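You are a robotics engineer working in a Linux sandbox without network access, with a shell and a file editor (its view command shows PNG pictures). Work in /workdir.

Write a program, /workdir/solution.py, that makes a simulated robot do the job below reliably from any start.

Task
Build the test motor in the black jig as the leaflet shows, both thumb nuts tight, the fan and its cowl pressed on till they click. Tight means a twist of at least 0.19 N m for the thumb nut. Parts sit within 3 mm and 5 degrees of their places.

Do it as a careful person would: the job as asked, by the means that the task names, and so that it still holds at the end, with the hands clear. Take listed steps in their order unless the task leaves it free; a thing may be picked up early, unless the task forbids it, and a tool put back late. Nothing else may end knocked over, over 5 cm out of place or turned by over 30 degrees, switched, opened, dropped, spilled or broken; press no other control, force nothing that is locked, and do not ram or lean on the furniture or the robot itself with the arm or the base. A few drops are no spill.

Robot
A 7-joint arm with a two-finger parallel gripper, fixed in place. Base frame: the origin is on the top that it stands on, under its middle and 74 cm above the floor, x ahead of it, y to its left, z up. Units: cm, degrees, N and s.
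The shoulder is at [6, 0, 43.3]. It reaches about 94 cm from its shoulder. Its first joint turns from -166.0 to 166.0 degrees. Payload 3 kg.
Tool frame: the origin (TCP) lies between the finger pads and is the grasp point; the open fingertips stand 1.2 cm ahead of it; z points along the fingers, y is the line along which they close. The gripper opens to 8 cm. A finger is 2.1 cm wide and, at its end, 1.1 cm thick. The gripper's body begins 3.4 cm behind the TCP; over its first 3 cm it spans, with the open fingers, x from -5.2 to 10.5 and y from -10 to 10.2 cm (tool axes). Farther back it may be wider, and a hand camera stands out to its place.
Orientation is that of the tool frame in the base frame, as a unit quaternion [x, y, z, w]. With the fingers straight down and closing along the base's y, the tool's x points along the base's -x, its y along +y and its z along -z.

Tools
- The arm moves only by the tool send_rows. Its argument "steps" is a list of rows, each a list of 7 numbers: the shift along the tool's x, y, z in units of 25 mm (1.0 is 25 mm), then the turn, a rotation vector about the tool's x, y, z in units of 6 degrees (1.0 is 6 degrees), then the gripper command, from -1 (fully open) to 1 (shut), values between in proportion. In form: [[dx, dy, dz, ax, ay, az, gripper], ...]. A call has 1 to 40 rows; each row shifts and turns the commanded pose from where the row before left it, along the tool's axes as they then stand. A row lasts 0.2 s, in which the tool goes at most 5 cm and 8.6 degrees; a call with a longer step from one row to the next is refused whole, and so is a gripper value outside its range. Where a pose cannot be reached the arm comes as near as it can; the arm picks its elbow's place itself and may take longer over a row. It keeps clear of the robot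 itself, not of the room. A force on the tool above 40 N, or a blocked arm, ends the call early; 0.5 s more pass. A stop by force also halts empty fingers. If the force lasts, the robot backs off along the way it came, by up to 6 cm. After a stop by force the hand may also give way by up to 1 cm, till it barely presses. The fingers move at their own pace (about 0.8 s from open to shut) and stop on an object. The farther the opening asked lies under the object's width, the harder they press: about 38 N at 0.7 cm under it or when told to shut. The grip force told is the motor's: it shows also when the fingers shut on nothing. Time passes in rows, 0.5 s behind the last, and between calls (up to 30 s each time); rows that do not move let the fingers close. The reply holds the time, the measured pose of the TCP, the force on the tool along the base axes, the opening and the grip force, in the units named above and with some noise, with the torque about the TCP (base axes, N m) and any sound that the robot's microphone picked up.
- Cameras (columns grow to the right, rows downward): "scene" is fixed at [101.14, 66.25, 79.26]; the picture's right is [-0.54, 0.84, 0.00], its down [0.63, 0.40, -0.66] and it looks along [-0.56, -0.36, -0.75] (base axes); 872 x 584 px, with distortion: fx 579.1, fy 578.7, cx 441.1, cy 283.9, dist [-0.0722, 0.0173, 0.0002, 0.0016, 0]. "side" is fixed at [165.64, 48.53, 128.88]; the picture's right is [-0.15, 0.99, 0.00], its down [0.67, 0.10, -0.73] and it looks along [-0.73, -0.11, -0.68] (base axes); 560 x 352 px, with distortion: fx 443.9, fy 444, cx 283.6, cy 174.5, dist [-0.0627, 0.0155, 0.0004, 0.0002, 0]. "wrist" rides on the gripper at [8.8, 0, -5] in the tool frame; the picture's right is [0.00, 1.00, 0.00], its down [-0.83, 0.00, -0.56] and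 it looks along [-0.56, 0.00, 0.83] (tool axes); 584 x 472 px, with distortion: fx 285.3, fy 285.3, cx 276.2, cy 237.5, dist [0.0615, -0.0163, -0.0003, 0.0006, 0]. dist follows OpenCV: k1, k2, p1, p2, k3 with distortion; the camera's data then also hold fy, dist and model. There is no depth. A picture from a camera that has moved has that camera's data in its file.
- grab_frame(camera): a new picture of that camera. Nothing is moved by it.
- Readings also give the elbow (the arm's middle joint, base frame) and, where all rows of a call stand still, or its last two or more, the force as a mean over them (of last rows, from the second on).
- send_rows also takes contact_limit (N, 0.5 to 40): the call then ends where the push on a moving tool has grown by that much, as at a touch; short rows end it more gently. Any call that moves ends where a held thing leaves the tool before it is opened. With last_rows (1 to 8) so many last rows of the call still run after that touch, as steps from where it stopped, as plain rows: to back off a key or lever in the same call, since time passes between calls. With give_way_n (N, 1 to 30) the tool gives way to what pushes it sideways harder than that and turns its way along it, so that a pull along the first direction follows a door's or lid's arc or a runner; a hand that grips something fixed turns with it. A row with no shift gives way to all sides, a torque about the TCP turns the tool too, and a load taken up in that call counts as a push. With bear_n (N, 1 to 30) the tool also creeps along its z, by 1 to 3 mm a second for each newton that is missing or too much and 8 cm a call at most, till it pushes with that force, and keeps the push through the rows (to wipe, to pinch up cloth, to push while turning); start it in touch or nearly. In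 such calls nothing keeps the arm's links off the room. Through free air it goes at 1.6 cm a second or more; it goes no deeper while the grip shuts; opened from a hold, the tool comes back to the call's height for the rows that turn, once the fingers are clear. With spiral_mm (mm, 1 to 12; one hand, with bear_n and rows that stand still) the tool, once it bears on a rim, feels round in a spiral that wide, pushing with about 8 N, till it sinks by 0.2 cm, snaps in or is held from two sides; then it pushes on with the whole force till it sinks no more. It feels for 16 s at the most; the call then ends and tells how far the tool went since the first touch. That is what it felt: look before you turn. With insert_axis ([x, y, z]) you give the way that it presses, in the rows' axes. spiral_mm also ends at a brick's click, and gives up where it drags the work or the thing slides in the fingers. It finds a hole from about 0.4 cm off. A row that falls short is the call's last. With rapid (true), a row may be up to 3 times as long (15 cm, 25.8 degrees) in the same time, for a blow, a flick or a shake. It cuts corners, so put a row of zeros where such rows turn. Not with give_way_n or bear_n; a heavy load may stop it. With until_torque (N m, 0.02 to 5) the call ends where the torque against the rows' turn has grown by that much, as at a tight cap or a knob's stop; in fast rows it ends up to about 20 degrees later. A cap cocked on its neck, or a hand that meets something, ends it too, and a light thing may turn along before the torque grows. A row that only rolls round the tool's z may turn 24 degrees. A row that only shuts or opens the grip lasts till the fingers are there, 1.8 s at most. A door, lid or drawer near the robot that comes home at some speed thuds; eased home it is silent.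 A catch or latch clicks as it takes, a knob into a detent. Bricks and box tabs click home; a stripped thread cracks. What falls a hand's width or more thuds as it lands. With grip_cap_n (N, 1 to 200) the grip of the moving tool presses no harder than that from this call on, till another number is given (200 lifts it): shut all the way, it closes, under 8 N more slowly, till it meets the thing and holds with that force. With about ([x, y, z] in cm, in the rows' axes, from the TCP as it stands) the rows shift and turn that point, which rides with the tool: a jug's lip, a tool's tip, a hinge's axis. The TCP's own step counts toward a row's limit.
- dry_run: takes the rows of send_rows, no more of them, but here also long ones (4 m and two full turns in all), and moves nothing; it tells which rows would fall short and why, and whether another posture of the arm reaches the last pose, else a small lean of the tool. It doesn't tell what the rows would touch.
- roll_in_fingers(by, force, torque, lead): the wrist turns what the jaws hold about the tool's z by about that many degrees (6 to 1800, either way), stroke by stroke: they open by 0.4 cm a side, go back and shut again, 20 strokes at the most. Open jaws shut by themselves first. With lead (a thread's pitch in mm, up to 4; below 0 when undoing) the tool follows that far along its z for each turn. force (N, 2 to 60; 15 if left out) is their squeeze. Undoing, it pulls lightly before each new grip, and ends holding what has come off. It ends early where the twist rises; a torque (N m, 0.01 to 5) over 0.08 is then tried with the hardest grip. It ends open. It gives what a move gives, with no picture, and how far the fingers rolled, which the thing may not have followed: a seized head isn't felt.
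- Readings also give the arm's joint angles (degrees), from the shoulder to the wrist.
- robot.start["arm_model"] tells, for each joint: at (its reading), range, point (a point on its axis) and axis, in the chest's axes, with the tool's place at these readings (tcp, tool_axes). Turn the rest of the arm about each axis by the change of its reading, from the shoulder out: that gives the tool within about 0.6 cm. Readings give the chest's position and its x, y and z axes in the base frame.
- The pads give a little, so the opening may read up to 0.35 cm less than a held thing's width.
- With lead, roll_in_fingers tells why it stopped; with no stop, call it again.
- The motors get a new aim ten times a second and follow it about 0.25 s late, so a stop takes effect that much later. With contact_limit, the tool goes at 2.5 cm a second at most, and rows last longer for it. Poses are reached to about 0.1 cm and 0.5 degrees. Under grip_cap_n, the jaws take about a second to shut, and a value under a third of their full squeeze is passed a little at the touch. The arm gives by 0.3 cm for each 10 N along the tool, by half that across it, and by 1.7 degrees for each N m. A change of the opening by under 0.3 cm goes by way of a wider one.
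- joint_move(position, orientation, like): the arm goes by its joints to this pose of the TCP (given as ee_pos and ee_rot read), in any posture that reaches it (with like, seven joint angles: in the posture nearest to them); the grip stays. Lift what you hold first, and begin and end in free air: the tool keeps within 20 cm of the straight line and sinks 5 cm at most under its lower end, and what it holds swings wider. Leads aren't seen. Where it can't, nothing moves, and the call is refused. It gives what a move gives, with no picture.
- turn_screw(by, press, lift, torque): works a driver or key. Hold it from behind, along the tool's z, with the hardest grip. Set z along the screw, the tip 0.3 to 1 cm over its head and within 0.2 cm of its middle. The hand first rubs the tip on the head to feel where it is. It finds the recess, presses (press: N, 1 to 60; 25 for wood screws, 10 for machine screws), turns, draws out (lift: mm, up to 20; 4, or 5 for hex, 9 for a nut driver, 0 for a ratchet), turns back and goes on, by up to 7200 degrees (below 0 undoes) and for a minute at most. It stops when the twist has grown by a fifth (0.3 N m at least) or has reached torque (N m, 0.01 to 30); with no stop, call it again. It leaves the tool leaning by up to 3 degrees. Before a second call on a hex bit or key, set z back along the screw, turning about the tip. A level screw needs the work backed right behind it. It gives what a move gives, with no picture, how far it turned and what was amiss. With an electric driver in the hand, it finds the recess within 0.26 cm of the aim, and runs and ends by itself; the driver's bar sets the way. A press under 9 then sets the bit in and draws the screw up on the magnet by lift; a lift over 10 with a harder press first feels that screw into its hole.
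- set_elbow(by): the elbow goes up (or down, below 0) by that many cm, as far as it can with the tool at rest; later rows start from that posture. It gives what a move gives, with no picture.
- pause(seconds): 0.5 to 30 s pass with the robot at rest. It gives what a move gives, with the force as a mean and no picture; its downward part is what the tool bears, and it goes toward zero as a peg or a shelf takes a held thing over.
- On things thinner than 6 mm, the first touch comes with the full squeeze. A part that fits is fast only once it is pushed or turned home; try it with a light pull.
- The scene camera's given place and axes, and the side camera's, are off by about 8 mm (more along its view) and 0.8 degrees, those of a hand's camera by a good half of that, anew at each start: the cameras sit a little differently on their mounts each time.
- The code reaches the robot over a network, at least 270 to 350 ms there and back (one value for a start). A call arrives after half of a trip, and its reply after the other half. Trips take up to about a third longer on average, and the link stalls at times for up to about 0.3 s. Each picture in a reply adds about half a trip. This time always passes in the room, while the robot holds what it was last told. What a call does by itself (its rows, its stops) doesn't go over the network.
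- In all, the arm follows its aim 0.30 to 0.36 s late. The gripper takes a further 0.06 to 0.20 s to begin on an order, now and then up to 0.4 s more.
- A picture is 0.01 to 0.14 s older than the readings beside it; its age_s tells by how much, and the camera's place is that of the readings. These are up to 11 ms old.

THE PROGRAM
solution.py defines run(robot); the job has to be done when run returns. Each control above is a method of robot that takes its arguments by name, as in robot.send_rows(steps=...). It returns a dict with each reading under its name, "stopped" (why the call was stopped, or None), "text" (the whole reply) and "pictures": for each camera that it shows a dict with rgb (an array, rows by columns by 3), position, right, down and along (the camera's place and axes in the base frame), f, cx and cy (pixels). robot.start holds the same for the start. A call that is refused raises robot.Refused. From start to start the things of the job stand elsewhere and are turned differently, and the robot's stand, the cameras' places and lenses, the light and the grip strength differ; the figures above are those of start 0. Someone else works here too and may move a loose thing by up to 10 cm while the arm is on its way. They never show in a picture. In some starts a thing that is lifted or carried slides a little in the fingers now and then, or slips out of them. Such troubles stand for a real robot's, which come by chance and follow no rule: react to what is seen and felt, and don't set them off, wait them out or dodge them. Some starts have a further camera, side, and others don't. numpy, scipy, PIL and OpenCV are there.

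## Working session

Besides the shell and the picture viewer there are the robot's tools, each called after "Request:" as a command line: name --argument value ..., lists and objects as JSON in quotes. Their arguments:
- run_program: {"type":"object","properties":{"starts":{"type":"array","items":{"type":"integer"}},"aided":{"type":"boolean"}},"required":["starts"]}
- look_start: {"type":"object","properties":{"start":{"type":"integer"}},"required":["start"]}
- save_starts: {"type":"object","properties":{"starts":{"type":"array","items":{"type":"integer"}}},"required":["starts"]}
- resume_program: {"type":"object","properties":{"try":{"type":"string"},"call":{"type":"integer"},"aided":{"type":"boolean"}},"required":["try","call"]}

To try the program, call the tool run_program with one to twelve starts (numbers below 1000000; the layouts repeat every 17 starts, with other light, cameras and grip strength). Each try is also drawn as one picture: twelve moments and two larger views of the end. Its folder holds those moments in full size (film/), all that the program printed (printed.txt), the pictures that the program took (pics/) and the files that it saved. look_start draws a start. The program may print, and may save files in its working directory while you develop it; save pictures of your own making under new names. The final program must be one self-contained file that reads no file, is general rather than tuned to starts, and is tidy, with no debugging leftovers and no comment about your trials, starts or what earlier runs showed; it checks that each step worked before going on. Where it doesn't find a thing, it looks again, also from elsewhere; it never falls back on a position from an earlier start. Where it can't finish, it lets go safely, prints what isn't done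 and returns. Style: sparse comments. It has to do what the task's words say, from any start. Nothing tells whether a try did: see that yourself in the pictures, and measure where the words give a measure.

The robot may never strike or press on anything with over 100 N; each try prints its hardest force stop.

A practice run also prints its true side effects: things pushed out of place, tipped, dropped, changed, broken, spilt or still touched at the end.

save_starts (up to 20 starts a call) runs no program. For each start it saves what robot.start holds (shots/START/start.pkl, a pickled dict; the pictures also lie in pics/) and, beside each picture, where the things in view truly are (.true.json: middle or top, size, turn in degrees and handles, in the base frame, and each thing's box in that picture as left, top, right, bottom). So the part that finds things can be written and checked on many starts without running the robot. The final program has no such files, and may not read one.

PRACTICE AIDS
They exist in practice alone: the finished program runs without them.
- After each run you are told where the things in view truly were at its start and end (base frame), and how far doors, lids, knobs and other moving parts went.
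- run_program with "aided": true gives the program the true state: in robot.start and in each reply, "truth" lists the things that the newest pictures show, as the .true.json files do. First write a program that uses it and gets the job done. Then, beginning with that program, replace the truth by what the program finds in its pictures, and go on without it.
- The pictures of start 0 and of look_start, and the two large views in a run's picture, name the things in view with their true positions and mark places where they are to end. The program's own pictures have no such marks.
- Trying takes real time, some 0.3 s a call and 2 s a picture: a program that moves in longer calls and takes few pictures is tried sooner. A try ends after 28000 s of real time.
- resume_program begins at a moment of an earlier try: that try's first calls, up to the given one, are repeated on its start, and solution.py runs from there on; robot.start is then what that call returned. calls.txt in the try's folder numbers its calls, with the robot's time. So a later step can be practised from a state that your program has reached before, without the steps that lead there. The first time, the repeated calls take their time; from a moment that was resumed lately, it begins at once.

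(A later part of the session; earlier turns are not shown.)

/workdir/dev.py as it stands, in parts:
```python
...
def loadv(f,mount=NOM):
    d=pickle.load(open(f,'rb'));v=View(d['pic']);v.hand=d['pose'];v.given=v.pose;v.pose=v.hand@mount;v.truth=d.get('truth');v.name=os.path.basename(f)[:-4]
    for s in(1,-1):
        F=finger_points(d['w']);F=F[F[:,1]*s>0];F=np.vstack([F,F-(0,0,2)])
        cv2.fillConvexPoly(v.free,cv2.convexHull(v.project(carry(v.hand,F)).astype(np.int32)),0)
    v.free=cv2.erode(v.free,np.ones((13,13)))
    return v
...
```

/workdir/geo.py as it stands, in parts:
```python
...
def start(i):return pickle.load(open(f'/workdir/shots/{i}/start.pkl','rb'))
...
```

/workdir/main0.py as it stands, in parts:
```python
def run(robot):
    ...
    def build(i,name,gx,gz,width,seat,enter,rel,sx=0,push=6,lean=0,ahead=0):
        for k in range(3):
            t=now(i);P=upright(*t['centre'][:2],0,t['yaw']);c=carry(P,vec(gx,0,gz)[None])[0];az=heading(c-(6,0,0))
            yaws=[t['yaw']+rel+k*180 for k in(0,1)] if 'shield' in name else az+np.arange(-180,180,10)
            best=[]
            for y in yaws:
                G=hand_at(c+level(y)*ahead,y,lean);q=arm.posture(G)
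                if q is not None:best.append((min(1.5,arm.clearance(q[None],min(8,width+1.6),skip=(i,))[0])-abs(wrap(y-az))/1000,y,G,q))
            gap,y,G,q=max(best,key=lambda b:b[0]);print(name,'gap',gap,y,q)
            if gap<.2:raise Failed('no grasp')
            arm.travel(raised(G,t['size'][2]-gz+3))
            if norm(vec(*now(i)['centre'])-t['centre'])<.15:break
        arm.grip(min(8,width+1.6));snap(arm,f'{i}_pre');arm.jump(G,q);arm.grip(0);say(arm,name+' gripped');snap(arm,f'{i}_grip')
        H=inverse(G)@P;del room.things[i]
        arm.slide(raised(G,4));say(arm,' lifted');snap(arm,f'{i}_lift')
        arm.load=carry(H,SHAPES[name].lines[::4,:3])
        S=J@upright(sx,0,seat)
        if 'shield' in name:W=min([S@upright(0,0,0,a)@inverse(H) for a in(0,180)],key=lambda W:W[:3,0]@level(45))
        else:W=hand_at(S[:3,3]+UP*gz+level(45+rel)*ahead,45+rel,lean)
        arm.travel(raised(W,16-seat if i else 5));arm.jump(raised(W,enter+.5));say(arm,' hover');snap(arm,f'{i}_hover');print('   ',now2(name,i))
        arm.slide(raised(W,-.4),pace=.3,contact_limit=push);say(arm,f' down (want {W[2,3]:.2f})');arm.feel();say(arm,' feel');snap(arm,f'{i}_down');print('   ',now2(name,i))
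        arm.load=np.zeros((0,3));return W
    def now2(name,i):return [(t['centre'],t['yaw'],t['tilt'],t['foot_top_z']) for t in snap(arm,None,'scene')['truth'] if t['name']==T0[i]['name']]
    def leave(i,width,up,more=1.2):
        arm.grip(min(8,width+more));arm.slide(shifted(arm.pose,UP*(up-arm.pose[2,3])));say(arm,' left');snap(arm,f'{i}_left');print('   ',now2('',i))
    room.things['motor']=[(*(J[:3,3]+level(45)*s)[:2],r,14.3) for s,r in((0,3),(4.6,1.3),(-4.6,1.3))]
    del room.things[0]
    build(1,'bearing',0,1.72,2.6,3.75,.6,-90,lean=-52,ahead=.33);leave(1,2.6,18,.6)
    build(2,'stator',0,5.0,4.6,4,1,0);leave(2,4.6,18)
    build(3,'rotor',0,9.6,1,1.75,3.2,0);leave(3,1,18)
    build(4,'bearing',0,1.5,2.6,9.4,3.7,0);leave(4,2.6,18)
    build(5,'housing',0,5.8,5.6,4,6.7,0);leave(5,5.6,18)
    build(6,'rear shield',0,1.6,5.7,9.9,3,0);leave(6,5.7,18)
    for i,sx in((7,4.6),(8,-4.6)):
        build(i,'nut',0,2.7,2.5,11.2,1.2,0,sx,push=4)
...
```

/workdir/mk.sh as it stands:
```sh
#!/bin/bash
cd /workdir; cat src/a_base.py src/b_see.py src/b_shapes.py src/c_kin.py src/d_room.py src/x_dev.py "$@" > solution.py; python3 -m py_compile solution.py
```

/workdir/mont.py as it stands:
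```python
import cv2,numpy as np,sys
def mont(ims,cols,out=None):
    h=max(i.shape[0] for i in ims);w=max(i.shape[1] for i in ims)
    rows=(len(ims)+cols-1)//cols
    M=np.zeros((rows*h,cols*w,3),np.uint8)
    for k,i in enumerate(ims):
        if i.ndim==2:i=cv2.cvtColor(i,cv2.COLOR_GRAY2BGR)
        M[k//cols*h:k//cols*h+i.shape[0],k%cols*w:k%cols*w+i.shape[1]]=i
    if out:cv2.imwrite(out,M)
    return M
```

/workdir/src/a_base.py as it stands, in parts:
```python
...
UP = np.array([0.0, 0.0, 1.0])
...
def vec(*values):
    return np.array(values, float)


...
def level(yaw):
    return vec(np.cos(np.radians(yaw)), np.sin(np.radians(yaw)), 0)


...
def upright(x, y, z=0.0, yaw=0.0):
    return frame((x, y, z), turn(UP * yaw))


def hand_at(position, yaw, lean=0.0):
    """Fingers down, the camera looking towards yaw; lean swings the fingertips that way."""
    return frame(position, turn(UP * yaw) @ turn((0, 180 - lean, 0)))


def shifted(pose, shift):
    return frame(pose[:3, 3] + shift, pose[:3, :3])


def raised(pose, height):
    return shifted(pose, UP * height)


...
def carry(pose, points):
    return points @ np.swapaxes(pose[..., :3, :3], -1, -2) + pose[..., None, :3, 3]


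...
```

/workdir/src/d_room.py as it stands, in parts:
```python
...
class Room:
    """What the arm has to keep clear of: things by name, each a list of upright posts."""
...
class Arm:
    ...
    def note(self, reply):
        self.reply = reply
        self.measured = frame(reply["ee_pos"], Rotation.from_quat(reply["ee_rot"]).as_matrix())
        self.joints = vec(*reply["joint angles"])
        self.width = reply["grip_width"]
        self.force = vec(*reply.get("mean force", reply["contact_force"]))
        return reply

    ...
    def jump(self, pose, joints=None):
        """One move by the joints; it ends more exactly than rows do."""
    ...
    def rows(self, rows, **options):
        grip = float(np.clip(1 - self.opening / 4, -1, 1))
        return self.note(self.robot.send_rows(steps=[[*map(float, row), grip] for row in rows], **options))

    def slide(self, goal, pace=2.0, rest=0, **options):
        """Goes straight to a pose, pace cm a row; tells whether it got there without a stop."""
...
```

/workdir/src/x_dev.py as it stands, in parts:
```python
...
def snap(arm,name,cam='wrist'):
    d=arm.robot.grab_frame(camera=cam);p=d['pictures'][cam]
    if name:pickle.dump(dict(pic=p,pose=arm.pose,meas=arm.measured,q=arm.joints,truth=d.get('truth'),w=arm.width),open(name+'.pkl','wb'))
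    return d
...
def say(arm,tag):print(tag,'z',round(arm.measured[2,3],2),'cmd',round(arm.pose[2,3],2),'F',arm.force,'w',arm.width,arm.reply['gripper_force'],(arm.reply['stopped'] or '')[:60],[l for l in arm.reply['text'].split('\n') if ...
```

Request:
resume_program --try "009_start15" --call 20 --aided true

```text
start 15: the program crashed; ended at 224 s after 154 calls; force stops 0; side effects: none; picture: runs/013_start15/film.png
truly, at the start (base frame, cm): front end shield middle [30.2, 46.6, 4.7], turned 86.0 degrees; ball bearing middle [34.7, 11.0, 0.6], turned 113.0 degrees; wound stator middle [21.1, 39.4, 2.5], turned 100.0 degrees; motor rotor middle [23.1, 29.4, 5.7], turned 141.0 degrees; ball bearing middle [24.4, 23.2, 0.6], turned -169.0 degrees; housing ring middle [39.0, 17.1, 3.1], turned 39.0 degrees; rear end shield middle [65.7, 48.6, 0.8], turned -69.0 degrees; thumb nut middle [39.2, 40.5, 1.5], turned 4.0 degrees; thumb nut middle [55.6, 59.5, 1.5], turned -130.0 degrees; cooling fan middle [49.0, 58.1, 1.0], turned -125.0 degrees; fan cowl middle [39.8, 62.6, 1.5], turned 107.0 degrees
truly, at the end (base frame, cm): front end shield middle [39.6, 31.1, 7.7], turned 45.0 degrees; ball bearing middle [39.6, 31.1, 4.4], turned 146.0 degrees; wound stator middle [39.6, 31.1, 6.5], turned 76.0 degrees; motor rotor middle [39.6, 31.1, 7.3], turned 126.0 degrees; ball bearing middle [39.6, 31.1, 9.8], turned -176.0 degrees; housing ring middle [39.5, 31.1, 7.1], turned 27.0 degrees; rear end shield middle [39.7, 31.1, 11.7], turned -135.0 degrees; thumb nut middle [39.2, 40.5, 1.5], turned 4.0 degrees; thumb nut middle [55.6, 59.5, 1.5], turned -130.0 degrees; cooling fan middle [49.0, 58.1, 1.0], turned -125.0 degrees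; fan cowl middle [39.8, 62.6, 1.5], turned 107.0 degrees; leaflet middle [2.0, 49.7, 13.3], turned 46.0 degrees
.4], 146.0, 0, [3.8, 5.0]), ([39.6, 31.1, 14.2], -176.0, 0, [13.6, 14.8])]
 down (want 10.90) z 10.77 cmd 10.77 F [ 1.3 -0.8  0. ] w 2.43 40.1 stopped in row 16: the force on the tool changed by as much  []
 feel z 10.77 cmd 10.77 F [ 0.29 -0.35  0.18] w 2.43 40.2  []
    [([39.6, 31.1, 4.4], 146.0, 0, [3.8, 5.0]), ([39.6, 31.1, 9.8], -176.0, 0, [9.2, 10.4])]
 left z 17.82 cmd 18.0 F [ 0.2 -0.8 -0.1] w 3.82 0.0  []
    [([39.6, 31.1, 4.4], 146.0, 0, [3.8, 5.0]), ([39.6, 31.1, 9.8], -176.0, 0, [9.2, 10.4])]
housing gap 1.47 57.39236955189274 [ 27.48  32.39  -0.09 153.38  -0.49  -5.77 -29.5 ]
housing gripped z 5.82 cmd 5.8 F [-0.11  0.11  0.2 ] w 5.52 39.8  []
 lifted z 9.86 cmd 9.8 F [ 0.4  0.  -1.6] w 5.52 39.7  []
 hover z 17.06 cmd 17.0 F [-0.4 -0.7 -1.6] w 5.52 39.7  []
    [([39.6, 31.1, 14.3], 27.0, 0, [11.2, 17.4])]
 down (want 9.80) z 9.78 cmd 9.78 F [0.4 0.7 0.7] w 5.52 40.0 stopped in row 26: the force on the tool changed by as much  []
 feel z 9.78 cmd 9.78 F [-0.08  0.49  0.21] w 5.52 40.3  []
    [([39.5, 31.1, 7.1], 27.0, 0, [4.0, 10.2])]
 left z 17.94 cmd 18.0 F [0.4 0.  0.4] w 6.8 0.0  []
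    [([39.5, 31.1, 7.1], 27.0, 0, [4.0, 10.2])]
rear shield gap 1.4281480136711548 111.0 [ 38.87  83.67   0.75  42.89  -0.93  53.43 -71.5 ]
rear shield gripped z 1.78 cmd 1.6 F [-0.01 -0.11  0.43] w 5.65 39.6  []
 lifted z 5.64 cmd 5.6 F [ 0.1 -0.6 -0.5] w 5.65 39.6  []
 hover z 15.09 cmd 15.0 F [-0.3 -0.4 -0.9] w 5.65 39.9  []
    [([39.6, 31.1, 14.2], -135.0, 0, [13.4, 15.0])]
 down (want 11.50) z 12.61 cmd 12.61 F [ 0.8  1.3 -0.6] w 5.65 40.0 stopped in row 11: the force on the tool changed by as much  []
 feel z 12.61 cmd 12.61 F [0.33 0.06 0.19] w 5.65 40.0  []
    [([39.7, 31.2, 11.7], -135.0, 0, [10.9, 12.5])]
 left z 18.02 cmd 18.0 F [ 0.  -0.2  0.7] w 6.93 0.0  []
    [([39.7, 31.1, 11.7], -135.0, 0, [10.9, 12.5])]
nut gap -0.001038477922529757 -89.34329243798634 [  35.95   46.61   10.05  122.25  -32.51   13.65 -196.  ]
Traceback (most recent call last):
  File "solution.py", line 575, in run
    build(i,'nut',0,2.7,2.5,11.2,1.2,0,sx,push=4)
    ~~~~~^^^^^^^^^^^^^^^^^^^^^^^^^^^^^^^^^^^^^^^^
  File "solution.py", line 550, in build
    if gap<.2:raise Failed('no grasp')
              ^^^^^^^^^^^^^^^^^^^^^^^^
<run_path>.Failed: no grasp
```

```bash
cd /workdir && cat runs/013_start15/printed.txt | cut -c1-330
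```

```text
bearing gap 1.4 -79.02940763080396 [ -8.89  44.11   7.61 142.64  80.55  45.48  -7.  ]
bearing gripped z 1.63 cmd 1.72 F [ 0.01  0.14 -0.07] w 2.4 40.3  []
 lifted z 5.64 cmd 5.72 F [ 0.2 -0.3 -0.2] w 2.4 40.2  []
 hover z 6.61 cmd 6.57 F [-0.6  0.2 -1.5] w 2.4 39.7  []
    [([39.6, 31.2, 5.4], 147.0, 0, [4.8, 6.1]), ([24.4, 23.2, 0.6], -169.0, 0, [0.0, 1.2])]
 down (want 5.47) z 6.03 cmd 6.03 F [-0.2 -0.7 -0.5] w 2.4 39.6 stopped in row 5: the force on the tool changed by as much a []
 feel z 5.92 cmd 6.03 F [0.42 0.12 0.4 ] w 2.4 40.2  []
    [([39.5, 31.1, 4.9], 147.0, 0, [4.3, 5.5]), ([24.4, 23.2, 0.6], -169.0, 0, [0.0, 1.2])]
 left z 18.0 cmd 18.0 F [-0.5 -0.2  0.5] w 3.23 0.0  []
    [([39.6, 31.1, 4.4], 147.0, 0, [3.8, 5.0]), ([24.4, 23.2, 0.6], -169.0, 0, [0.0, 1.2])]
stator gap 1.5 69.03073302203914 [ 69.13  35.72  -0.   144.36  -0.4   -0.08   0.5 ]
stator gripped z 5.06 cmd 5.0 F [0.2  0.08 0.07] w 4.47 39.5  []
 lifted z 9.02 cmd 9.0 F [ 0.2 -0.1 -2.4] w 4.47 39.8  []
 hover z 10.54 cmd 10.5 F [ 0.2 -0.3 -3. ] w 4.47 40.2  []
    [([39.5, 31.1, 8.1], 76.0, 0, [5.5, 10.6])]
 down (want 9.00) z 8.92 cmd 8.92 F [ 0.1  0.1 -2.2] w 4.47 40.1 stopped in row 7: the force on the tool changed by as much a []
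 feel z 8.94 cmd 8.92 F [ 0.15  0.14 -2.32] w 4.47 39.9  []
    [([39.6, 31.1, 6.5], 76.0, 0, [4.0, 9.0])]
 left z 18.06 cmd 18.0 F [ 0.7 -0.3  0.1] w 5.79 0.1  []
    [([39.6, 31.1, 6.5], 76.0, 0, [4.0, 9.0])]
rotor gap 1.5 59.816319342777646 [ 60.01  22.77  -0.07 161.6   -0.38  -4.37   0.5 ]
rotor gripped z 9.67 cmd 9.6 F [ 0.21 -0.04  0.24] w 0.95 40.0  []
 lifted z 13.6 cmd 13.6 F [ 0.3  0.2 -2.7] w 0.95 40.2  []
 hover z 15.02 cmd 15.05 F [ 0.8 -0.2 -2.5] w 0.95 39.5  []
    [([39.6, 31.2, 11.1], 126.0, 0, [5.5, 16.8])]
 down (want 11.35) z 11.27 cmd 10.95 F [-0.9 -0.2  3.1] w 0.95 39.8  []
 feel z 11.27 cmd 10.95 F [-0.73 -0.42  2.49] w 0.95 40.5  []
    [([39.6, 31.2, 7.3], 126.0, 0, [1.6, 12.9])]
 left z 18.14 cmd 18.0 F [ 0.9  0.3 -0.2] w 2.26 0.0  []
    [([39.6, 31.1, 7.3], 126.0, 0, [1.6, 12.9])]
bearing gap 1.5 51.58194465517801 [ 51.92  42.72  -0.17 159.34  -0.3  -22.07   0.5 ]
bearing gripped z 1.47 cmd 1.5 F [ 0.08 -0.21 -0.08] w 2.43 40.1  []
 lifted z 5.45 cmd 5.5 F [ 0.  -0.4  0. ] w 2.43 40.1  []
 hover z 15.12 cmd 15.1 F [-0.1 -0.8  0.1] w 2.43 39.6  []
    [([39.6, 31.1, 4.4], 146.0, 0, [3.8, 5.0]), ([39.6, 31.1, 14.2], -176.0, 0, [13.6, 14.8])]
 down (want 10.90) z 10.77 cmd 10.77 F [ 1.3 -0.8  0. ] w 2.43 40.1 stopped in row 16: the force on the tool changed by as much  []
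 feel z 10.77 cmd 10.77 F [ 0.29 -0.35  0.18] w 2.43 40.2  []
    [([39.6, 31.1, 4.4], 146.0, 0, [3.8, 5.0]), ([39.6, 31.1, 9.8], -176.0, 0, [9.2, 10.4])]
 left z 17.82 cmd 18.0 F [ 0.2 -0.8 -0.1] w 3.82 0.0  []
    [([39.6, 31.1, 4.4], 146.0, 0, [3.8, 5.0]), ([39.6, 31.1, 9.8], -176.0, 0, [9.2, 10.4])]
housing gap 1.47 57.39236955189274 [ 27.48  32.39  -0.09 153.38  -0.49  -5.77 -29.5 ]
housing gripped z 5.82 cmd 5.8 F [-0.11  0.11  0.2 ] w 5.52 39.8  []
 lifted z 9.86 cmd 9.8 F [ 0.4  0.  -1.6] w 5.52 39.7  []
 hover z 17.06 cmd 17.0 F [-0.4 -0.7 -1.6] w 5.52 39.7  []
    [([39.6, 31.1, 14.3], 27.0, 0, [11.2, 17.4])]
 down (want 9.80) z 9.78 cmd 9.78 F [0.4 0.7 0.7] w 5.52 40.0 stopped in row 26: the force on the tool changed by as much  []
 feel z 9.78 cmd 9.78 F [-0.08  0.49  0.21] w 5.52 40.3  []
    [([39.5, 31.1, 7.1], 27.0, 0, [4.0, 10.2])]
 left z 17.94 cmd 18.0 F [0.4 0.  0.4] w 6.8 0.0  []
    [([39.5, 31.1, 7.1], 27.0, 0, [4.0, 10.2])]
rear shield gap 1.4281480136711548 111.0 [ 38.87  83.67   0.75  42.89  -0.93  53.43 -71.5 ]
rear shield gripped z 1.78 cmd 1.6 F [-0.01 -0.11  0.43] w 5.65 39.6  []
 lifted z 5.64 cmd 5.6 F [ 0.1 -0.6 -0.5] w 5.65 39.6  []
 hover z 15.09 cmd 15.0 F [-0.3 -0.4 -0.9] w 5.65 39.9  []
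    [([39.6, 31.1, 14.2], -135.0, 0, [13.4, 15.0])]
 down (want 11.50) z 12.61 cmd 12.61 F [ 0.8  1.3 -0.6] w 5.65 40.0 stopped in row 11: the force on the tool changed by as much  []
 feel z 12.61 cmd 12.61 F [0.33 0.06 0.19] w 5.65 40.0  []
    [([39.7, 31.2, 11.7], -135.0, 0, [10.9, 12.5])]
 left z 18.02 cmd 18.0 F [ 0.  -0.2  0.7] w 6.93 0.0  []
    [([39.7, 31.1, 11.7], -135.0, 0, [10.9, 12.5])]
nut gap -0.001038477922529757 -89.34329243798634 [  35.95   46.61   10.05  122.25  -32.51   13.65 -196.  ]
Traceback (most recent call last):
  File "solution.py", line 575, in run
    build(i,'nut',0,2.7,2.5,11.2,1.2,0,sx,push=4)
    ~~~~~^^^^^^^^^^^^^^^^^^^^^^^^^^^^^^^^^^^^^^^^
  File "solution.py", line 550, in build
    if gap<.2:raise Failed('no grasp')
              ^^^^^^^^^^^^^^^^^^^^^^^^
<run_path>.Failed: no grasp
```

```bash
cd /workdir && cat > show.py <<'E'
import sys
from dev import *
ims=[]
d=sys.argv[1]
for n in sys.argv[2:]:
  for f in sorted(glob.glob(f'runs/{d}*/{n}.pkl')):
    v=loadv(f);im=np.ascontiguousarray(v.rgb[::-1,::-1,::-1]);cv2.putText(im,v.name,(5,20),0,.6,(0,255,255),1);ims.append(im)
mont(ims,3,'v/a.png')
E
python3 show.py 013 1_pre 1_lift 1_hover 1_left 2_hover 3_hover 4_hover 5_hover 6_hover
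```

```text
(no output)
```

View /workdir/v/a.png

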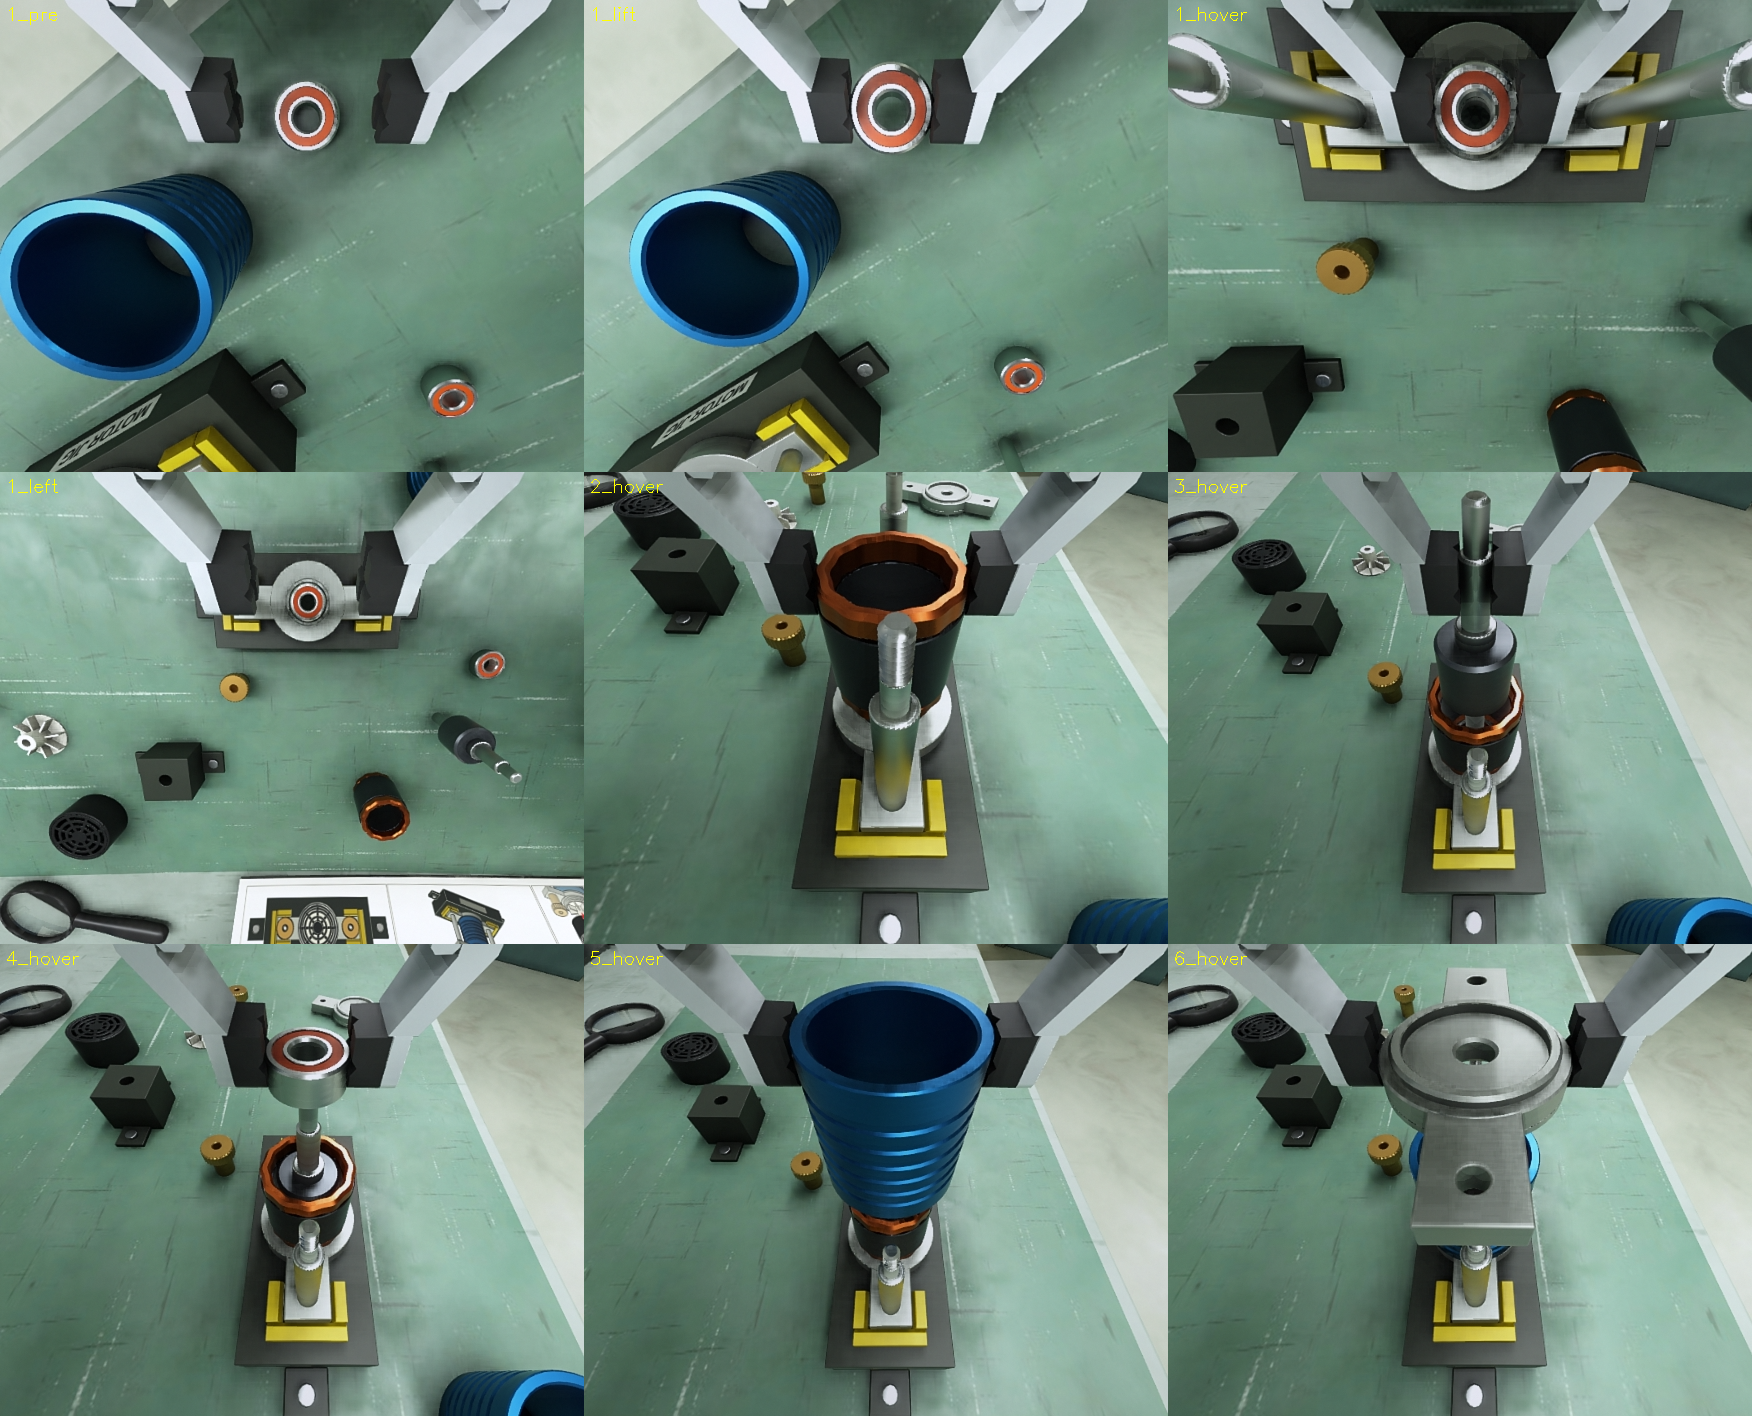

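```bash
cd /workdir && tail -14 runs/013_start15/calls.txt; python3 - <<'E'
s=open('main0.py').read()
a=s.index("    del room.things[0]")
s=s[:a]+'''    for k in range(7):del room.things[k]
    room.things['motor']=[(*(J[:3,3]+level(45)*s)[:2],r,13) for s,r in((0,2.9),(4.6,1.0),(-4.6,1.0))];room.things['block']=[(38,54,3,3.6)]
    arm.opening=0;say(arm,'start')
    arm.rows([[0]*6]*5,bear_n=12,spiral_mm=3);arm.pose=arm.measured;say(arm,'spiral');print(arm.reply['text'],now2('',6))
    leave(6,5.7,18)
    for i,sx in((8,4.6),(7,-4.6)):
        build(i,'nut',0,2.7,2.5,11.2,1.2,0,sx,push=4)
        for k in range(3):
            arm.note(robot.roll_in_fingers(by=720,lead=1,torque=.25));arm.pose=arm.measured;say(arm,' roll');print('   ',now2('',i))
        leave(i,2.5,18)
    build(9,'fan',0,2.25,1.6,11.75,1.3,0,push=25);leave(9,1.6,18)
    build(10,'cowl',0,2.3,5.7,11.2,2.6,0,push=25);leave(10,5.7,20)
'''
s=s.replace("for y in yaws:","for y in yaws:").replace("if gap<.2:","if gap<.1:")
open('main2.py','w').write(s)
E
./mk.sh main2.py
```

```text
161 208.2 s joint_move
162 211.6 s joint_move
163 212.9 s joint_move
164 213.2 s grab_frame
165 213.7 s grab_frame
166 216.9 s send_rows
167 218.2 s pause
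168 218.6 s grab_frame
169 219.1 s grab_frame
170 221.2 s send_rows
171 222.8 s send_rows
172 223.1 s grab_frame
173 223.6 s grab_frame
174 224.1 s grab_frame
```

Request:
resume_program --try "013_start15" --call 167 --aided true

```text
start 15: the program ran to its end; ended at 557 s after 110 calls; force stops 0; side effects: tm nut0 on the floor; picture: runs/014_start15/film.png
truly, at the start (base frame, cm): front end shield middle [30.2, 46.6, 4.7], turned 86.0 degrees; ball bearing middle [34.7, 11.0, 0.6], turned 113.0 degrees; wound stator middle [21.1, 39.4, 2.5], turned 100.0 degrees; motor rotor middle [23.1, 29.4, 5.7], turned 141.0 degrees; ball bearing middle [24.4, 23.2, 0.6], turned -169.0 degrees; housing ring middle [39.0, 17.1, 3.1], turned 39.0 degrees; rear end shield middle [65.7, 48.6, 0.8], turned -69.0 degrees; thumb nut middle [39.2, 40.5, 1.5], turned 4.0 degrees; thumb nut middle [55.6, 59.5, 1.5], turned -130.0 degrees; cooling fan middle [49.0, 58.1, 1.0], turned -125.0 degrees; fan cowl middle [39.8, 62.6, 1.5], turned 107.0 degrees
truly, at the end (base frame, cm): front end shield middle [39.6, 31.1, 7.7], turned 45.0 degrees; ball bearing middle [39.6, 31.0, 4.4], turned 146.0 degrees; wound stator middle [39.6, 31.0, 6.5], turned 76.0 degrees; ball bearing middle [39.6, 31.1, 9.8], turned -176.0 degrees; housing ring middle [39.6, 31.0, 7.1], turned 25.0 degrees; rear end shield middle [39.6, 31.1, 10.7], turned -135.0 degrees; thumb nut middle [69.7, -46.9, -72.5], turned -121.0 degrees; thumb nut middle [42.8, 34.3, 12.7], turned -132.0 degrees; cooling fan middle [39.6, 31.1, 12.6], turned -134.0 degrees; fan cowl middle [39.6, 31.1, 12.7], turned 97.0 degrees; leaflet middle [2.0, 49.7, 13.3], turned 46.0 degrees
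[]
    [([36.5, 28.1, 14.1], 137.0, 1, [12.5, 15.6]), ([42.8, 34.3, 12.7], -132.0, 0, [11.2, 14.2])]
 down (want 13.90) z 15.38 cmd 15.38 F [-0.1  0.5  0.9] w 2.39 40.2 stopped in row 3: the force on the tool changed by as much a []
 feel z 15.38 cmd 15.38 F [0.12 0.03 0.5 ] w 2.39 39.7  []
    [([36.6, 28.1, 13.9], 137.0, 2, [12.3, 15.4]), ([42.8, 34.3, 12.7], -132.0, 0, [11.2, 14.2])]
 roll z 15.0 cmd 15.0 F [ 0.09 -0.13 -0.04] w 0.01 7.5 the grip shut on nothing ['heard: thud, thud, thud, thud', 'fingers rolled: 150.0', 'strokes: 2']
    [([69.7, -46.9, -72.5], -121.0, 180, [-74.0, -71.0]), ([42.8, 34.3, 12.7], -132.0, 0, [11.2, 14.2])]
 roll z 15.0 cmd 15.0 F [0.1  0.01 0.06] w 0.01 7.6 the jaws are shut, and hold nothing ['fingers rolled: 0.0', 'strokes: 0']
    [([69.7, -46.9, -72.5], -121.0, 180, [-74.0, -71.0]), ([42.8, 34.3, 12.7], -132.0, 0, [11.2, 14.2])]
 roll z 15.0 cmd 15.0 F [ 0.1  -0.18  0.06] w 0.01 7.5 the jaws are shut, and hold nothing ['fingers rolled: 0.0', 'strokes: 0']
    [([69.7, -46.9, -72.5], -121.0, 180, [-74.0, -71.0]), ([42.8, 34.3, 12.7], -132.0, 0, [11.2, 14.2])]
 left z 18.04 cmd 18.0 F [-0.9 -0.5  0.1] w 3.71 0.0  []
    [([69.7, -46.9, -72.5], -121.0, 180, [-74.0, -71.0]), ([42.8, 34.3, 12.7], -132.0, 0, [11.2, 14.2])]
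fan gap 1.5 53.494735762538966 [53.15 68.61  0.57 71.47 -0.83 39.91  0.5 ]
fan gripped z 2.11 cmd 2.25 F [-0.08 -0.2   0.07] w 1.46 40.3  []
 lifted z 6.24 cmd 6.25 F [-0.6 -0.5  0. ] w 1.46 39.9  []
 hover z 15.86 cmd 15.8 F [ 0.6  0.4 -0.2] w 1.46 40.4  []
    [([39.6, 31.1, 14.6], -134.0, 0, [13.6, 15.6])]
 down (want 14.00) z 13.75 cmd 13.6 F [-0.9 -2.1  9.3] w 1.46 39.9  ['heard: snap']
 feel z 13.75 cmd 13.6 F [-0.88 -0.97  8.61] w 1.46 39.6  []
    [([39.6, 31.1, 12.6], -134.0, 0, [11.6, 13.6])]
 left z 17.96 cmd 18.0 F [-0.9 -0.8  0.7] w 2.75 0.2  []
    [([39.5, 31.0, 12.6], -134.0, 0, [11.6, 13.6])]
cowl gap 1.5 61.63378830719965 [61.32 66.44  0.51 75.85 -0.77 37.7   0.5 ]
cowl gripped z 2.34 cmd 2.3 F [ 0.23 -0.07  0.21] w 5.6 39.8  []
 lifted z 6.18 cmd 6.3 F [-0.5 -0.5  0.2] w 5.6 40.2  []
 hover z 16.69 cmd 16.6 F [ 0.4 -0.4 -0.1] w 5.57 38.5  []
    [([39.6, 31.1, 15.8], 97.0, 0, [14.3, 17.4])]
 down (want 13.50) z 13.47 cmd 13.1 F [-2.6 -2.8 12.2] w 5.57 38.2  ['heard: snap']
 feel z 13.47 cmd 13.1 F [-2.06 -2.72 12.49] w 5.57 38.6  []
    [([39.6, 31.1, 12.7], 97.0, 0, [11.2, 14.2])]
 left z 20.07 cmd 20.0 F [-0.2  0.5  0.5] w 6.96 0.1  []
    [([39.6, 31.1, 12.7], 97.0, 0, [11.2, 14.2])]
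```

```bash
cd /workdir && cat runs/014_start15/printed.txt | cut -c1-430
```

```text
start z 11.44 cmd 11.44 F [ 0.13  0.31 -0.23] w 5.64 39.9  []
spiral z 11.43 cmd 11.43 F [-1.2   0.99  7.11] w 5.64 39.4  ['the tool went since the first touch: [-0.03, -0.06, -0.01]']
clock: 233.4
ee_pos: [39.48, 30.98, 11.43]
ee_rot: [-0.373, 0.928, -0.003, -0.003]
contact_force: [-6.8, 2.5, 9.2]
mean force: [-1.2, 0.99, 7.11]
torque: [0.05, 0.1, 0.2]
grip_width: 5.64
gripper_force: 39.4
joint angles: [44.7, 25.8, -1.4, 142.5, 2.1, 12.0, -2.4]
elbow: [21.4, 14.61, 68.3]
joints allow a turn about the tool's z of: [170.0, -250.0]
the tool went since the first touch: [-0.03, -0.06, -0.01]
chest position: [0.13, -0.0, 43.27]
chest axes: [[1.0, 0.0, 0.0001], [0.0, 1.0, 0.0001], [-0.0001, -0.0001, 1.0]] [([39.6, 31.0, 10.7], -136.0, 0, [9.9, 11.5])]
 left z 17.68 cmd 18.0 F [-0.2 -0.7 -0.1] w 6.93 0.0  []
    [([39.5, 31.0, 10.7], -136.0, 0, [9.9, 11.5])]
nut gap 1.5 50.184958531042035 [49.74 83.81  1.18 40.88 -1.43 55.31  0.5 ]
nut gripped z 2.77 cmd 2.7 F [0.06 0.27 0.28] w 2.41 39.6  []
 lifted z 6.67 cmd 6.7 F [ 0.2  0.2 -0.5] w 2.41 40.1  []
 hover z 15.67 cmd 15.6 F [ 0.  -1.2 -1.3] w 2.41 39.4  []
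    [([39.2, 40.5, 1.5], 4.0, 0, [0.0, 3.0]), ([42.8, 34.3, 14.4], -135.0, 0, [12.9, 15.9])]
 down (want 13.90) z 15.08 cmd 15.08 F [ 0.   0.1 -0.6] w 2.41 39.9 stopped in row 4: the force on the tool changed by as much a []
 feel z 14.96 cmd 15.08 F [ 0.15 -0.21 -0.6 ] w 2.41 39.5  []
    [([39.2, 40.5, 1.5], 4.0, 0, [0.0, 3.0]), ([42.7, 34.3, 13.8], -135.0, 0, [12.3, 15.3])]
 roll z 14.7 cmd 14.7 F [0.1  0.15 0.13] w 3.84 0.0  ['fingers rolled: 720.0', 'strokes: 6']
    [([39.2, 40.5, 1.5], 4.0, 0, [0.0, 3.0]), ([42.8, 34.3, 13.1], -136.0, 0, [11.6, 14.6])]
 roll z 14.42 cmd 14.42 F [0.05 0.06 0.17] w 3.84 0.1  ['fingers rolled: 720.0', 'strokes: 6']
    [([39.2, 40.5, 1.5], 4.0, 0, [0.0, 3.0]), ([42.8, 34.3, 12.9], -135.0, 0, [11.4, 14.4])]
 roll z 14.18 cmd 14.18 F [ 0.13 -0.04 -0.11] w 3.84 0.0  ['fingers rolled: 720.0', 'strokes: 6']
    [([39.2, 40.5, 1.5], 4.0, 0, [0.0, 3.0]), ([42.8, 34.3, 12.7], -133.0, 0, [11.2, 14.2])]
 left z 17.84 cmd 18.0 F [-0.3 -0.4 -0.1] w 3.75 0.1  []
    [([39.2, 40.5, 1.5], 4.0, 0, [0.0, 3.0]), ([42.8, 34.3, 12.7], -133.0, 0, [11.2, 14.2])]
nut gap 0.24297132648453135 -89.34329243798634 [  35.95   46.61   10.05  122.25  -32.51   13.65 -196.  ]
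nut gripped z 2.99 cmd 2.7 F [2.65 7.8  4.85] w 2.39 39.9  []
 lifted z 6.47 cmd 6.7 F [-0.3  2.  -1.2] w 2.39 40.2  []
 hover z 15.52 cmd 15.6 F [ 0.7  0.2 -0.7] w 2.39 39.8  []
    [([36.5, 28.1, 14.1], 137.0, 1, [12.5, 15.6]), ([42.8, 34.3, 12.7], -132.0, 0, [11.2, 14.2])]
 down (want 13.90) z 15.38 cmd 15.38 F [-0.1  0.5  0.9] w 2.39 40.2 stopped in row 3: the force on the tool changed by as much a []
 feel z 15.38 cmd 15.38 F [0.12 0.03 0.5 ] w 2.39 39.7  []
    [([36.6, 28.1, 13.9], 137.0, 2, [12.3, 15.4]), ([42.8, 34.3, 12.7], -132.0, 0, [11.2, 14.2])]
 roll z 15.0 cmd 15.0 F [ 0.09 -0.13 -0.04] w 0.01 7.5 the grip shut on nothing ['heard: thud, thud, thud, thud', 'fingers rolled: 150.0', 'strokes: 2']
    [([69.7, -46.9, -72.5], -121.0, 180, [-74.0, -71.0]), ([42.8, 34.3, 12.7], -132.0, 0, [11.2, 14.2])]
 roll z 15.0 cmd 15.0 F [0.1  0.01 0.06] w 0.01 7.6 the jaws are shut, and hold nothing ['fingers rolled: 0.0', 'strokes: 0']
    [([69.7, -46.9, -72.5], -121.0, 180, [-74.0, -71.0]), ([42.8, 34.3, 12.7], -132.0, 0, [11.2, 14.2])]
 roll z 15.0 cmd 15.0 F [ 0.1  -0.18  0.06] w 0.01 7.5 the jaws are shut, and hold nothing ['fingers rolled: 0.0', 'strokes: 0']
    [([69.7, -46.9, -72.5], -121.0, 180, [-74.0, -71.0]), ([42.8, 34.3, 12.7], -132.0, 0, [11.2, 14.2])]
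 left z 18.04 cmd 18.0 F [-0.9 -0.5  0.1] w 3.71 0.0  []
    [([69.7, -46.9, -72.5], -121.0, 180, [-74.0, -71.0]), ([42.8, 34.3, 12.7], -132.0, 0, [11.2, 14.2])]
fan gap 1.5 53.494735762538966 [53.15 68.61  0.57 71.47 -0.83 39.91  0.5 ]
fan gripped z 2.11 cmd 2.25 F [-0.08 -0.2   0.07] w 1.46 40.3  []
 lifted z 6.24 cmd 6.25 F [-0.6 -0.5  0. ] w 1.46 39.9  []
 hover z 15.86 cmd 15.8 F [ 0.6  0.4 -0.2] w 1.46 40.4  []
    [([39.6, 31.1, 14.6], -134.0, 0, [13.6, 15.6])]
 down (want 14.00) z 13.75 cmd 13.6 F [-0.9 -2.1  9.3] w 1.46 39.9  ['heard: snap']
 feel z 13.75 cmd 13.6 F [-0.88 -0.97  8.61] w 1.46 39.6  []
    [([39.6, 31.1, 12.6], -134.0, 0, [11.6, 13.6])]
 left z 17.96 cmd 18.0 F [-0.9 -0.8  0.7] w 2.75 0.2  []
    [([39.5, 31.0, 12.6], -134.0, 0, [11.6, 13.6])]
cowl gap 1.5 61.63378830719965 [61.32 66.44  0.51 75.85 -0.77 37.7   0.5 ]
cowl gripped z 2.34 cmd 2.3 F [ 0.23 -0.07  0.21] w 5.6 39.8  []
 lifted z 6.18 cmd 6.3 F [-0.5 -0.5  0.2] w 5.6 40.2  []
 hover z 16.69 cmd 16.6 F [ 0.4 -0.4 -0.1] w 5.57 38.5  []
    [([39.6, 31.1, 15.8], 97.0, 0, [14.3, 17.4])]
 down (want 13.50) z 13.47 cmd 13.1 F [-2.6 -2.8 12.2] w 5.57 38.2  ['heard: snap']
 feel z 13.47 cmd 13.1 F [-2.06 -2.72 12.49] w 5.57 38.6  []
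    [([39.6, 31.1, 12.7], 97.0, 0, [11.2, 14.2])]
 left z 20.07 cmd 20.0 F [-0.2  0.5  0.5] w 6.96 0.1  []
    [([39.6, 31.1, 12.7], 97.0, 0, [11.2, 14.2])]
```

```bash
cd /workdir
sed -n 165,200p runs/014_start15/calls.txt
```

```text
165 209.8 s grab_frame
166 213.8 s send_rows
167 215.2 s pause
168 215.6 s grab_frame
169 233.4 s send_rows
170 233.7 s grab_frame
171 236.7 s send_rows
172 238.4 s send_rows
173 238.7 s grab_frame
174 239.2 s grab_frame
175 239.7 s grab_frame
176 243.9 s joint_move
177 244.3 s grab_frame
178 246.0 s send_rows
179 246.3 s grab_frame
180 247.9 s joint_move
181 249.4 s send_rows
182 249.7 s grab_frame
183 251.3 s send_rows
184 251.7 s grab_frame
185 255.4 s joint_move
186 256.7 s joint_move
187 257.0 s grab_frame
188 257.6 s grab_frame
189 259.4 s send_rows
190 260.8 s pause
191 261.1 s grab_frame
192 261.6 s grab_frame
193 316.8 s roll_in_fingers
194 317.2 s grab_frame
195 374.2 s roll_in_fingers
196 374.5 s grab_frame
197 431.3 s roll_in_fingers
198 431.7 s grab_frame
199 433.6 s send_rows
200 434.9 s send_rows
```

```bash
cd /workdir && cat > main3.py <<'E'
def run(robot):
    J=upright(39.58,31.11,0,45.04)
    room=Room();robot.start.update(robot.pause(seconds=.5));arm=Arm(robot,room);arm.opening=0
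    def nut():return [(t['centre'],t['yaw'],t['tilt'],t['foot_top_z']) for t in snap(arm,None,'scene')['truth'] if t['name']=='thumb nut' and t['centre'][2]>5]
    S=carry(J,vec((4.6,0,0)))[0]
    W=hand_at(S+UP*15.4,45)
    for d in [(x,0) for x in(-.4,-.3,-.2,-.1,0,.1,.2,.3,.4)]+[(0,y) for y in(-.4,-.3,-.2,-.1,.1,.2,.3,.4)]:
        T=shifted(W,vec(*d,0));arm.jump(T)
        ok=arm.slide(raised(T,-1.5),pace=.15,contact_limit=4)
        print(d,ok,'foot %.2f'%(arm.measured[2,3]-2.77),arm.measured[:2,3]-T[:2,3],arm.force,arm.reply['torque'],nut())
        arm.slide(T)
    for d in((.25,0),(0,-.3)):
        T=shifted(W,vec(*d,0));arm.jump(T);arm.slide(raised(T,-1.5),pace=.15,contact_limit=3)
        t=arm.reply['clock'];arm.rows([[0]*6]*3,bear_n=8,spiral_mm=4);arm.pose=arm.measured;say(arm,'spiral');print(arm.reply['clock']-t,arm.measured[:2,3]-W[:2,3],nut())
        arm.slide(raised(arm.pose,15.4-arm.pose[2,3]))
    arm.jump(W);arm.slide(raised(W,-1.5),pace=.15,contact_limit=3)
    for k in range(8):
        arm.rows([[0,0,0,0,0,2]]*(1 if k<4 else 2),bear_n=5);arm.pose=arm.measured;say(arm,'turn');print(arm.reply['torque'],nut())
    arm.slide(raised(arm.pose,.5),pace=.1,contact_limit=5);say(arm,'pull');print(nut())
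E
./mk.sh main3.py
```

```text
(no output)
```

Request:
resume_program --try "014_start15" --call 188 --aided true

```text
start 15: the program ran to its end; ended at 373 s after 99 calls; force stops 0; side effects: tm nut1 is still touched; picture: runs/015_start15/film.png
truly, at the start (base frame, cm): front end shield middle [30.2, 46.6, 4.7], turned 86.0 degrees; ball bearing middle [34.7, 11.0, 0.6], turned 113.0 degrees; wound stator middle [21.1, 39.4, 2.5], turned 100.0 degrees; motor rotor middle [23.1, 29.4, 5.7], turned 141.0 degrees; ball bearing middle [24.4, 23.2, 0.6], turned -169.0 degrees; housing ring middle [39.0, 17.1, 3.1], turned 39.0 degrees; rear end shield middle [65.7, 48.6, 0.8], turned -69.0 degrees; thumb nut middle [39.2, 40.5, 1.5], turned 4.0 degrees; thumb nut middle [55.6, 59.5, 1.5], turned -130.0 degrees; cooling fan middle [49.0, 58.1, 1.0], turned -125.0 degrees; fan cowl middle [39.8, 62.6, 1.5], turned 107.0 degrees
truly, at the end (base frame, cm): front end shield middle [39.6, 31.1, 7.7], turned 45.0 degrees; housing ring middle [39.6, 31.0, 7.1], turned 26.0 degrees; rear end shield middle [39.5, 31.0, 10.7], turned -135.0 degrees; thumb nut middle [39.2, 40.5, 1.5], turned 4.0 degrees; thumb nut middle [42.8, 34.3, 13.2], turned 81.0 degrees; cooling fan middle [49.0, 58.1, 1.0], turned -125.0 degrees; fan cowl middle [39.8, 62.6, 1.5], turned 107.0 degrees; leaflet middle [2.0, 49.7, 13.3], turned 46.0 degrees; magnifying glass middle [32.5, 75.0, 0.9], turned 30.0 degrees
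0.4 -0.1  0.5] [0.01, 0.01, -0.03] [([42.8, 34.0, 13.9], -135.0, 2, [12.4, 15.5])]
(0, -0.2) False foot 12.36 [0.04 0.02] [-0.5  1.  -0.9] [0.02, 0.02, 0.01] [([42.9, 34.2, 13.9], -135.0, 2, [12.3, 15.4])]
(0, -0.1) False foot 11.77 [0.05 0.13] [0.1 0.8 0.7] [0.01, 0.02, 0.04] [([42.8, 34.3, 13.3], -135.0, 0, [11.8, 14.8])]
(0, 0.1) False foot 12.44 [ 0.09 -0.03] [0.8 0.2 0.6] [0.0, 0.01, -0.02] [([42.8, 34.5, 13.9], -135.0, 2, [12.4, 15.5])]
(0, 0.2) False foot 12.45 [0.05 0.11] [0.  0.2 0. ] [0.0, -0.01, 0.0] [([42.8, 34.6, 13.9], -135.0, 2, [12.4, 15.5])]
(0, 0.3) False foot 12.32 [-0.08  0.08] [0.  0.2 0.1] [0.02, 0.01, 0.01] [([42.9, 34.7, 13.9], -135.0, 2, [12.4, 15.5])]
(0, 0.4) False foot 12.36 [-0.11 -0.01] [ 0.5 -1.2  0.8] [-0.01, -0.03, -0.02] [([42.8, 34.8, 13.9], -135.0, 2, [12.4, 15.5])]
spiral z 14.5 cmd 14.5 F [-0.89 -1.43  5.71] w 2.42 39.9 stopped in row 3: it sank and bears again, or is held from t ['the tool went since the first touch: [-0.19, -0.02, -0.64]']
3.6999999999999886 [-0.08 -0.16] [([42.8, 34.3, 13.3], -135.0, 0, [11.8, 14.8])]
spiral z 14.58 cmd 14.58 F [-0.84 -0.25  6.45] w 2.42 39.8 stopped in row 3: it sank and bears again, or is held from t ['the tool went since the first touch: [0.06, 0.32, -0.62]']
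4.599999999999966 [-0.14  0.05] [([42.8, 34.3, 13.3], -135.0, 0, [11.8, 14.8])]
turn z 14.52 cmd 14.52 F [-0.9  0.3  2.5] w 2.42 39.7  []
[0.01, -0.01, 0.04] [([42.9, 34.3, 13.3], -147.0, 0, [11.8, 14.8])]
turn z 14.51 cmd 14.51 F [ 0.2 -1.7  5.3] w 2.42 39.7  []
[-0.02, -0.01, 0.0] [([42.9, 34.3, 13.3], -159.0, 0, [11.8, 14.8])]
turn z 14.51 cmd 14.51 F [ 0.7 -1.8  3.5] w 2.42 40.5  []
[-0.03, 0.0, 0.04] [([42.9, 34.3, 13.3], -171.0, 0, [11.8, 14.8])]
turn z 14.51 cmd 14.51 F [-0.2 -1.5  4.5] w 2.42 39.6  []
[-0.01, 0.03, 0.01] [([42.9, 34.3, 13.3], 176.0, 0, [11.8, 14.8])]
turn z 14.5 cmd 14.5 F [-1.3 -1.   5.5] w 2.42 40.0  []
[-0.04, -0.02, 0.04] [([42.9, 34.3, 13.2], 153.0, 0, [11.7, 14.7])]
turn z 14.49 cmd 14.49 F [-1.2 -0.7  5.8] w 2.42 40.2  []
[-0.06, 0.02, 0.05] [([42.9, 34.3, 13.2], 129.0, 0, [11.7, 14.7])]
turn z 14.49 cmd 14.49 F [-1.1  0.4  4.8] w 2.42 39.7  []
[-0.04, 0.01, 0.02] [([42.9, 34.3, 13.2], 105.0, 0, [11.7, 14.7])]
turn z 14.48 cmd 14.48 F [-0.5 -2.1  4.9] w 2.42 39.9  []
[-0.06, -0.02, 0.0] [([42.9, 34.3, 13.2], 80.0, 0, [11.7, 14.7])]
pull z 14.53 cmd 14.53 F [ 1.2  1.3 -2.3] w 2.42 40.6 stopped in row 5: the force on the tool changed by as much a []
[([42.8, 34.3, 13.2], 81.0, 0, [11.7, 14.7])]
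```

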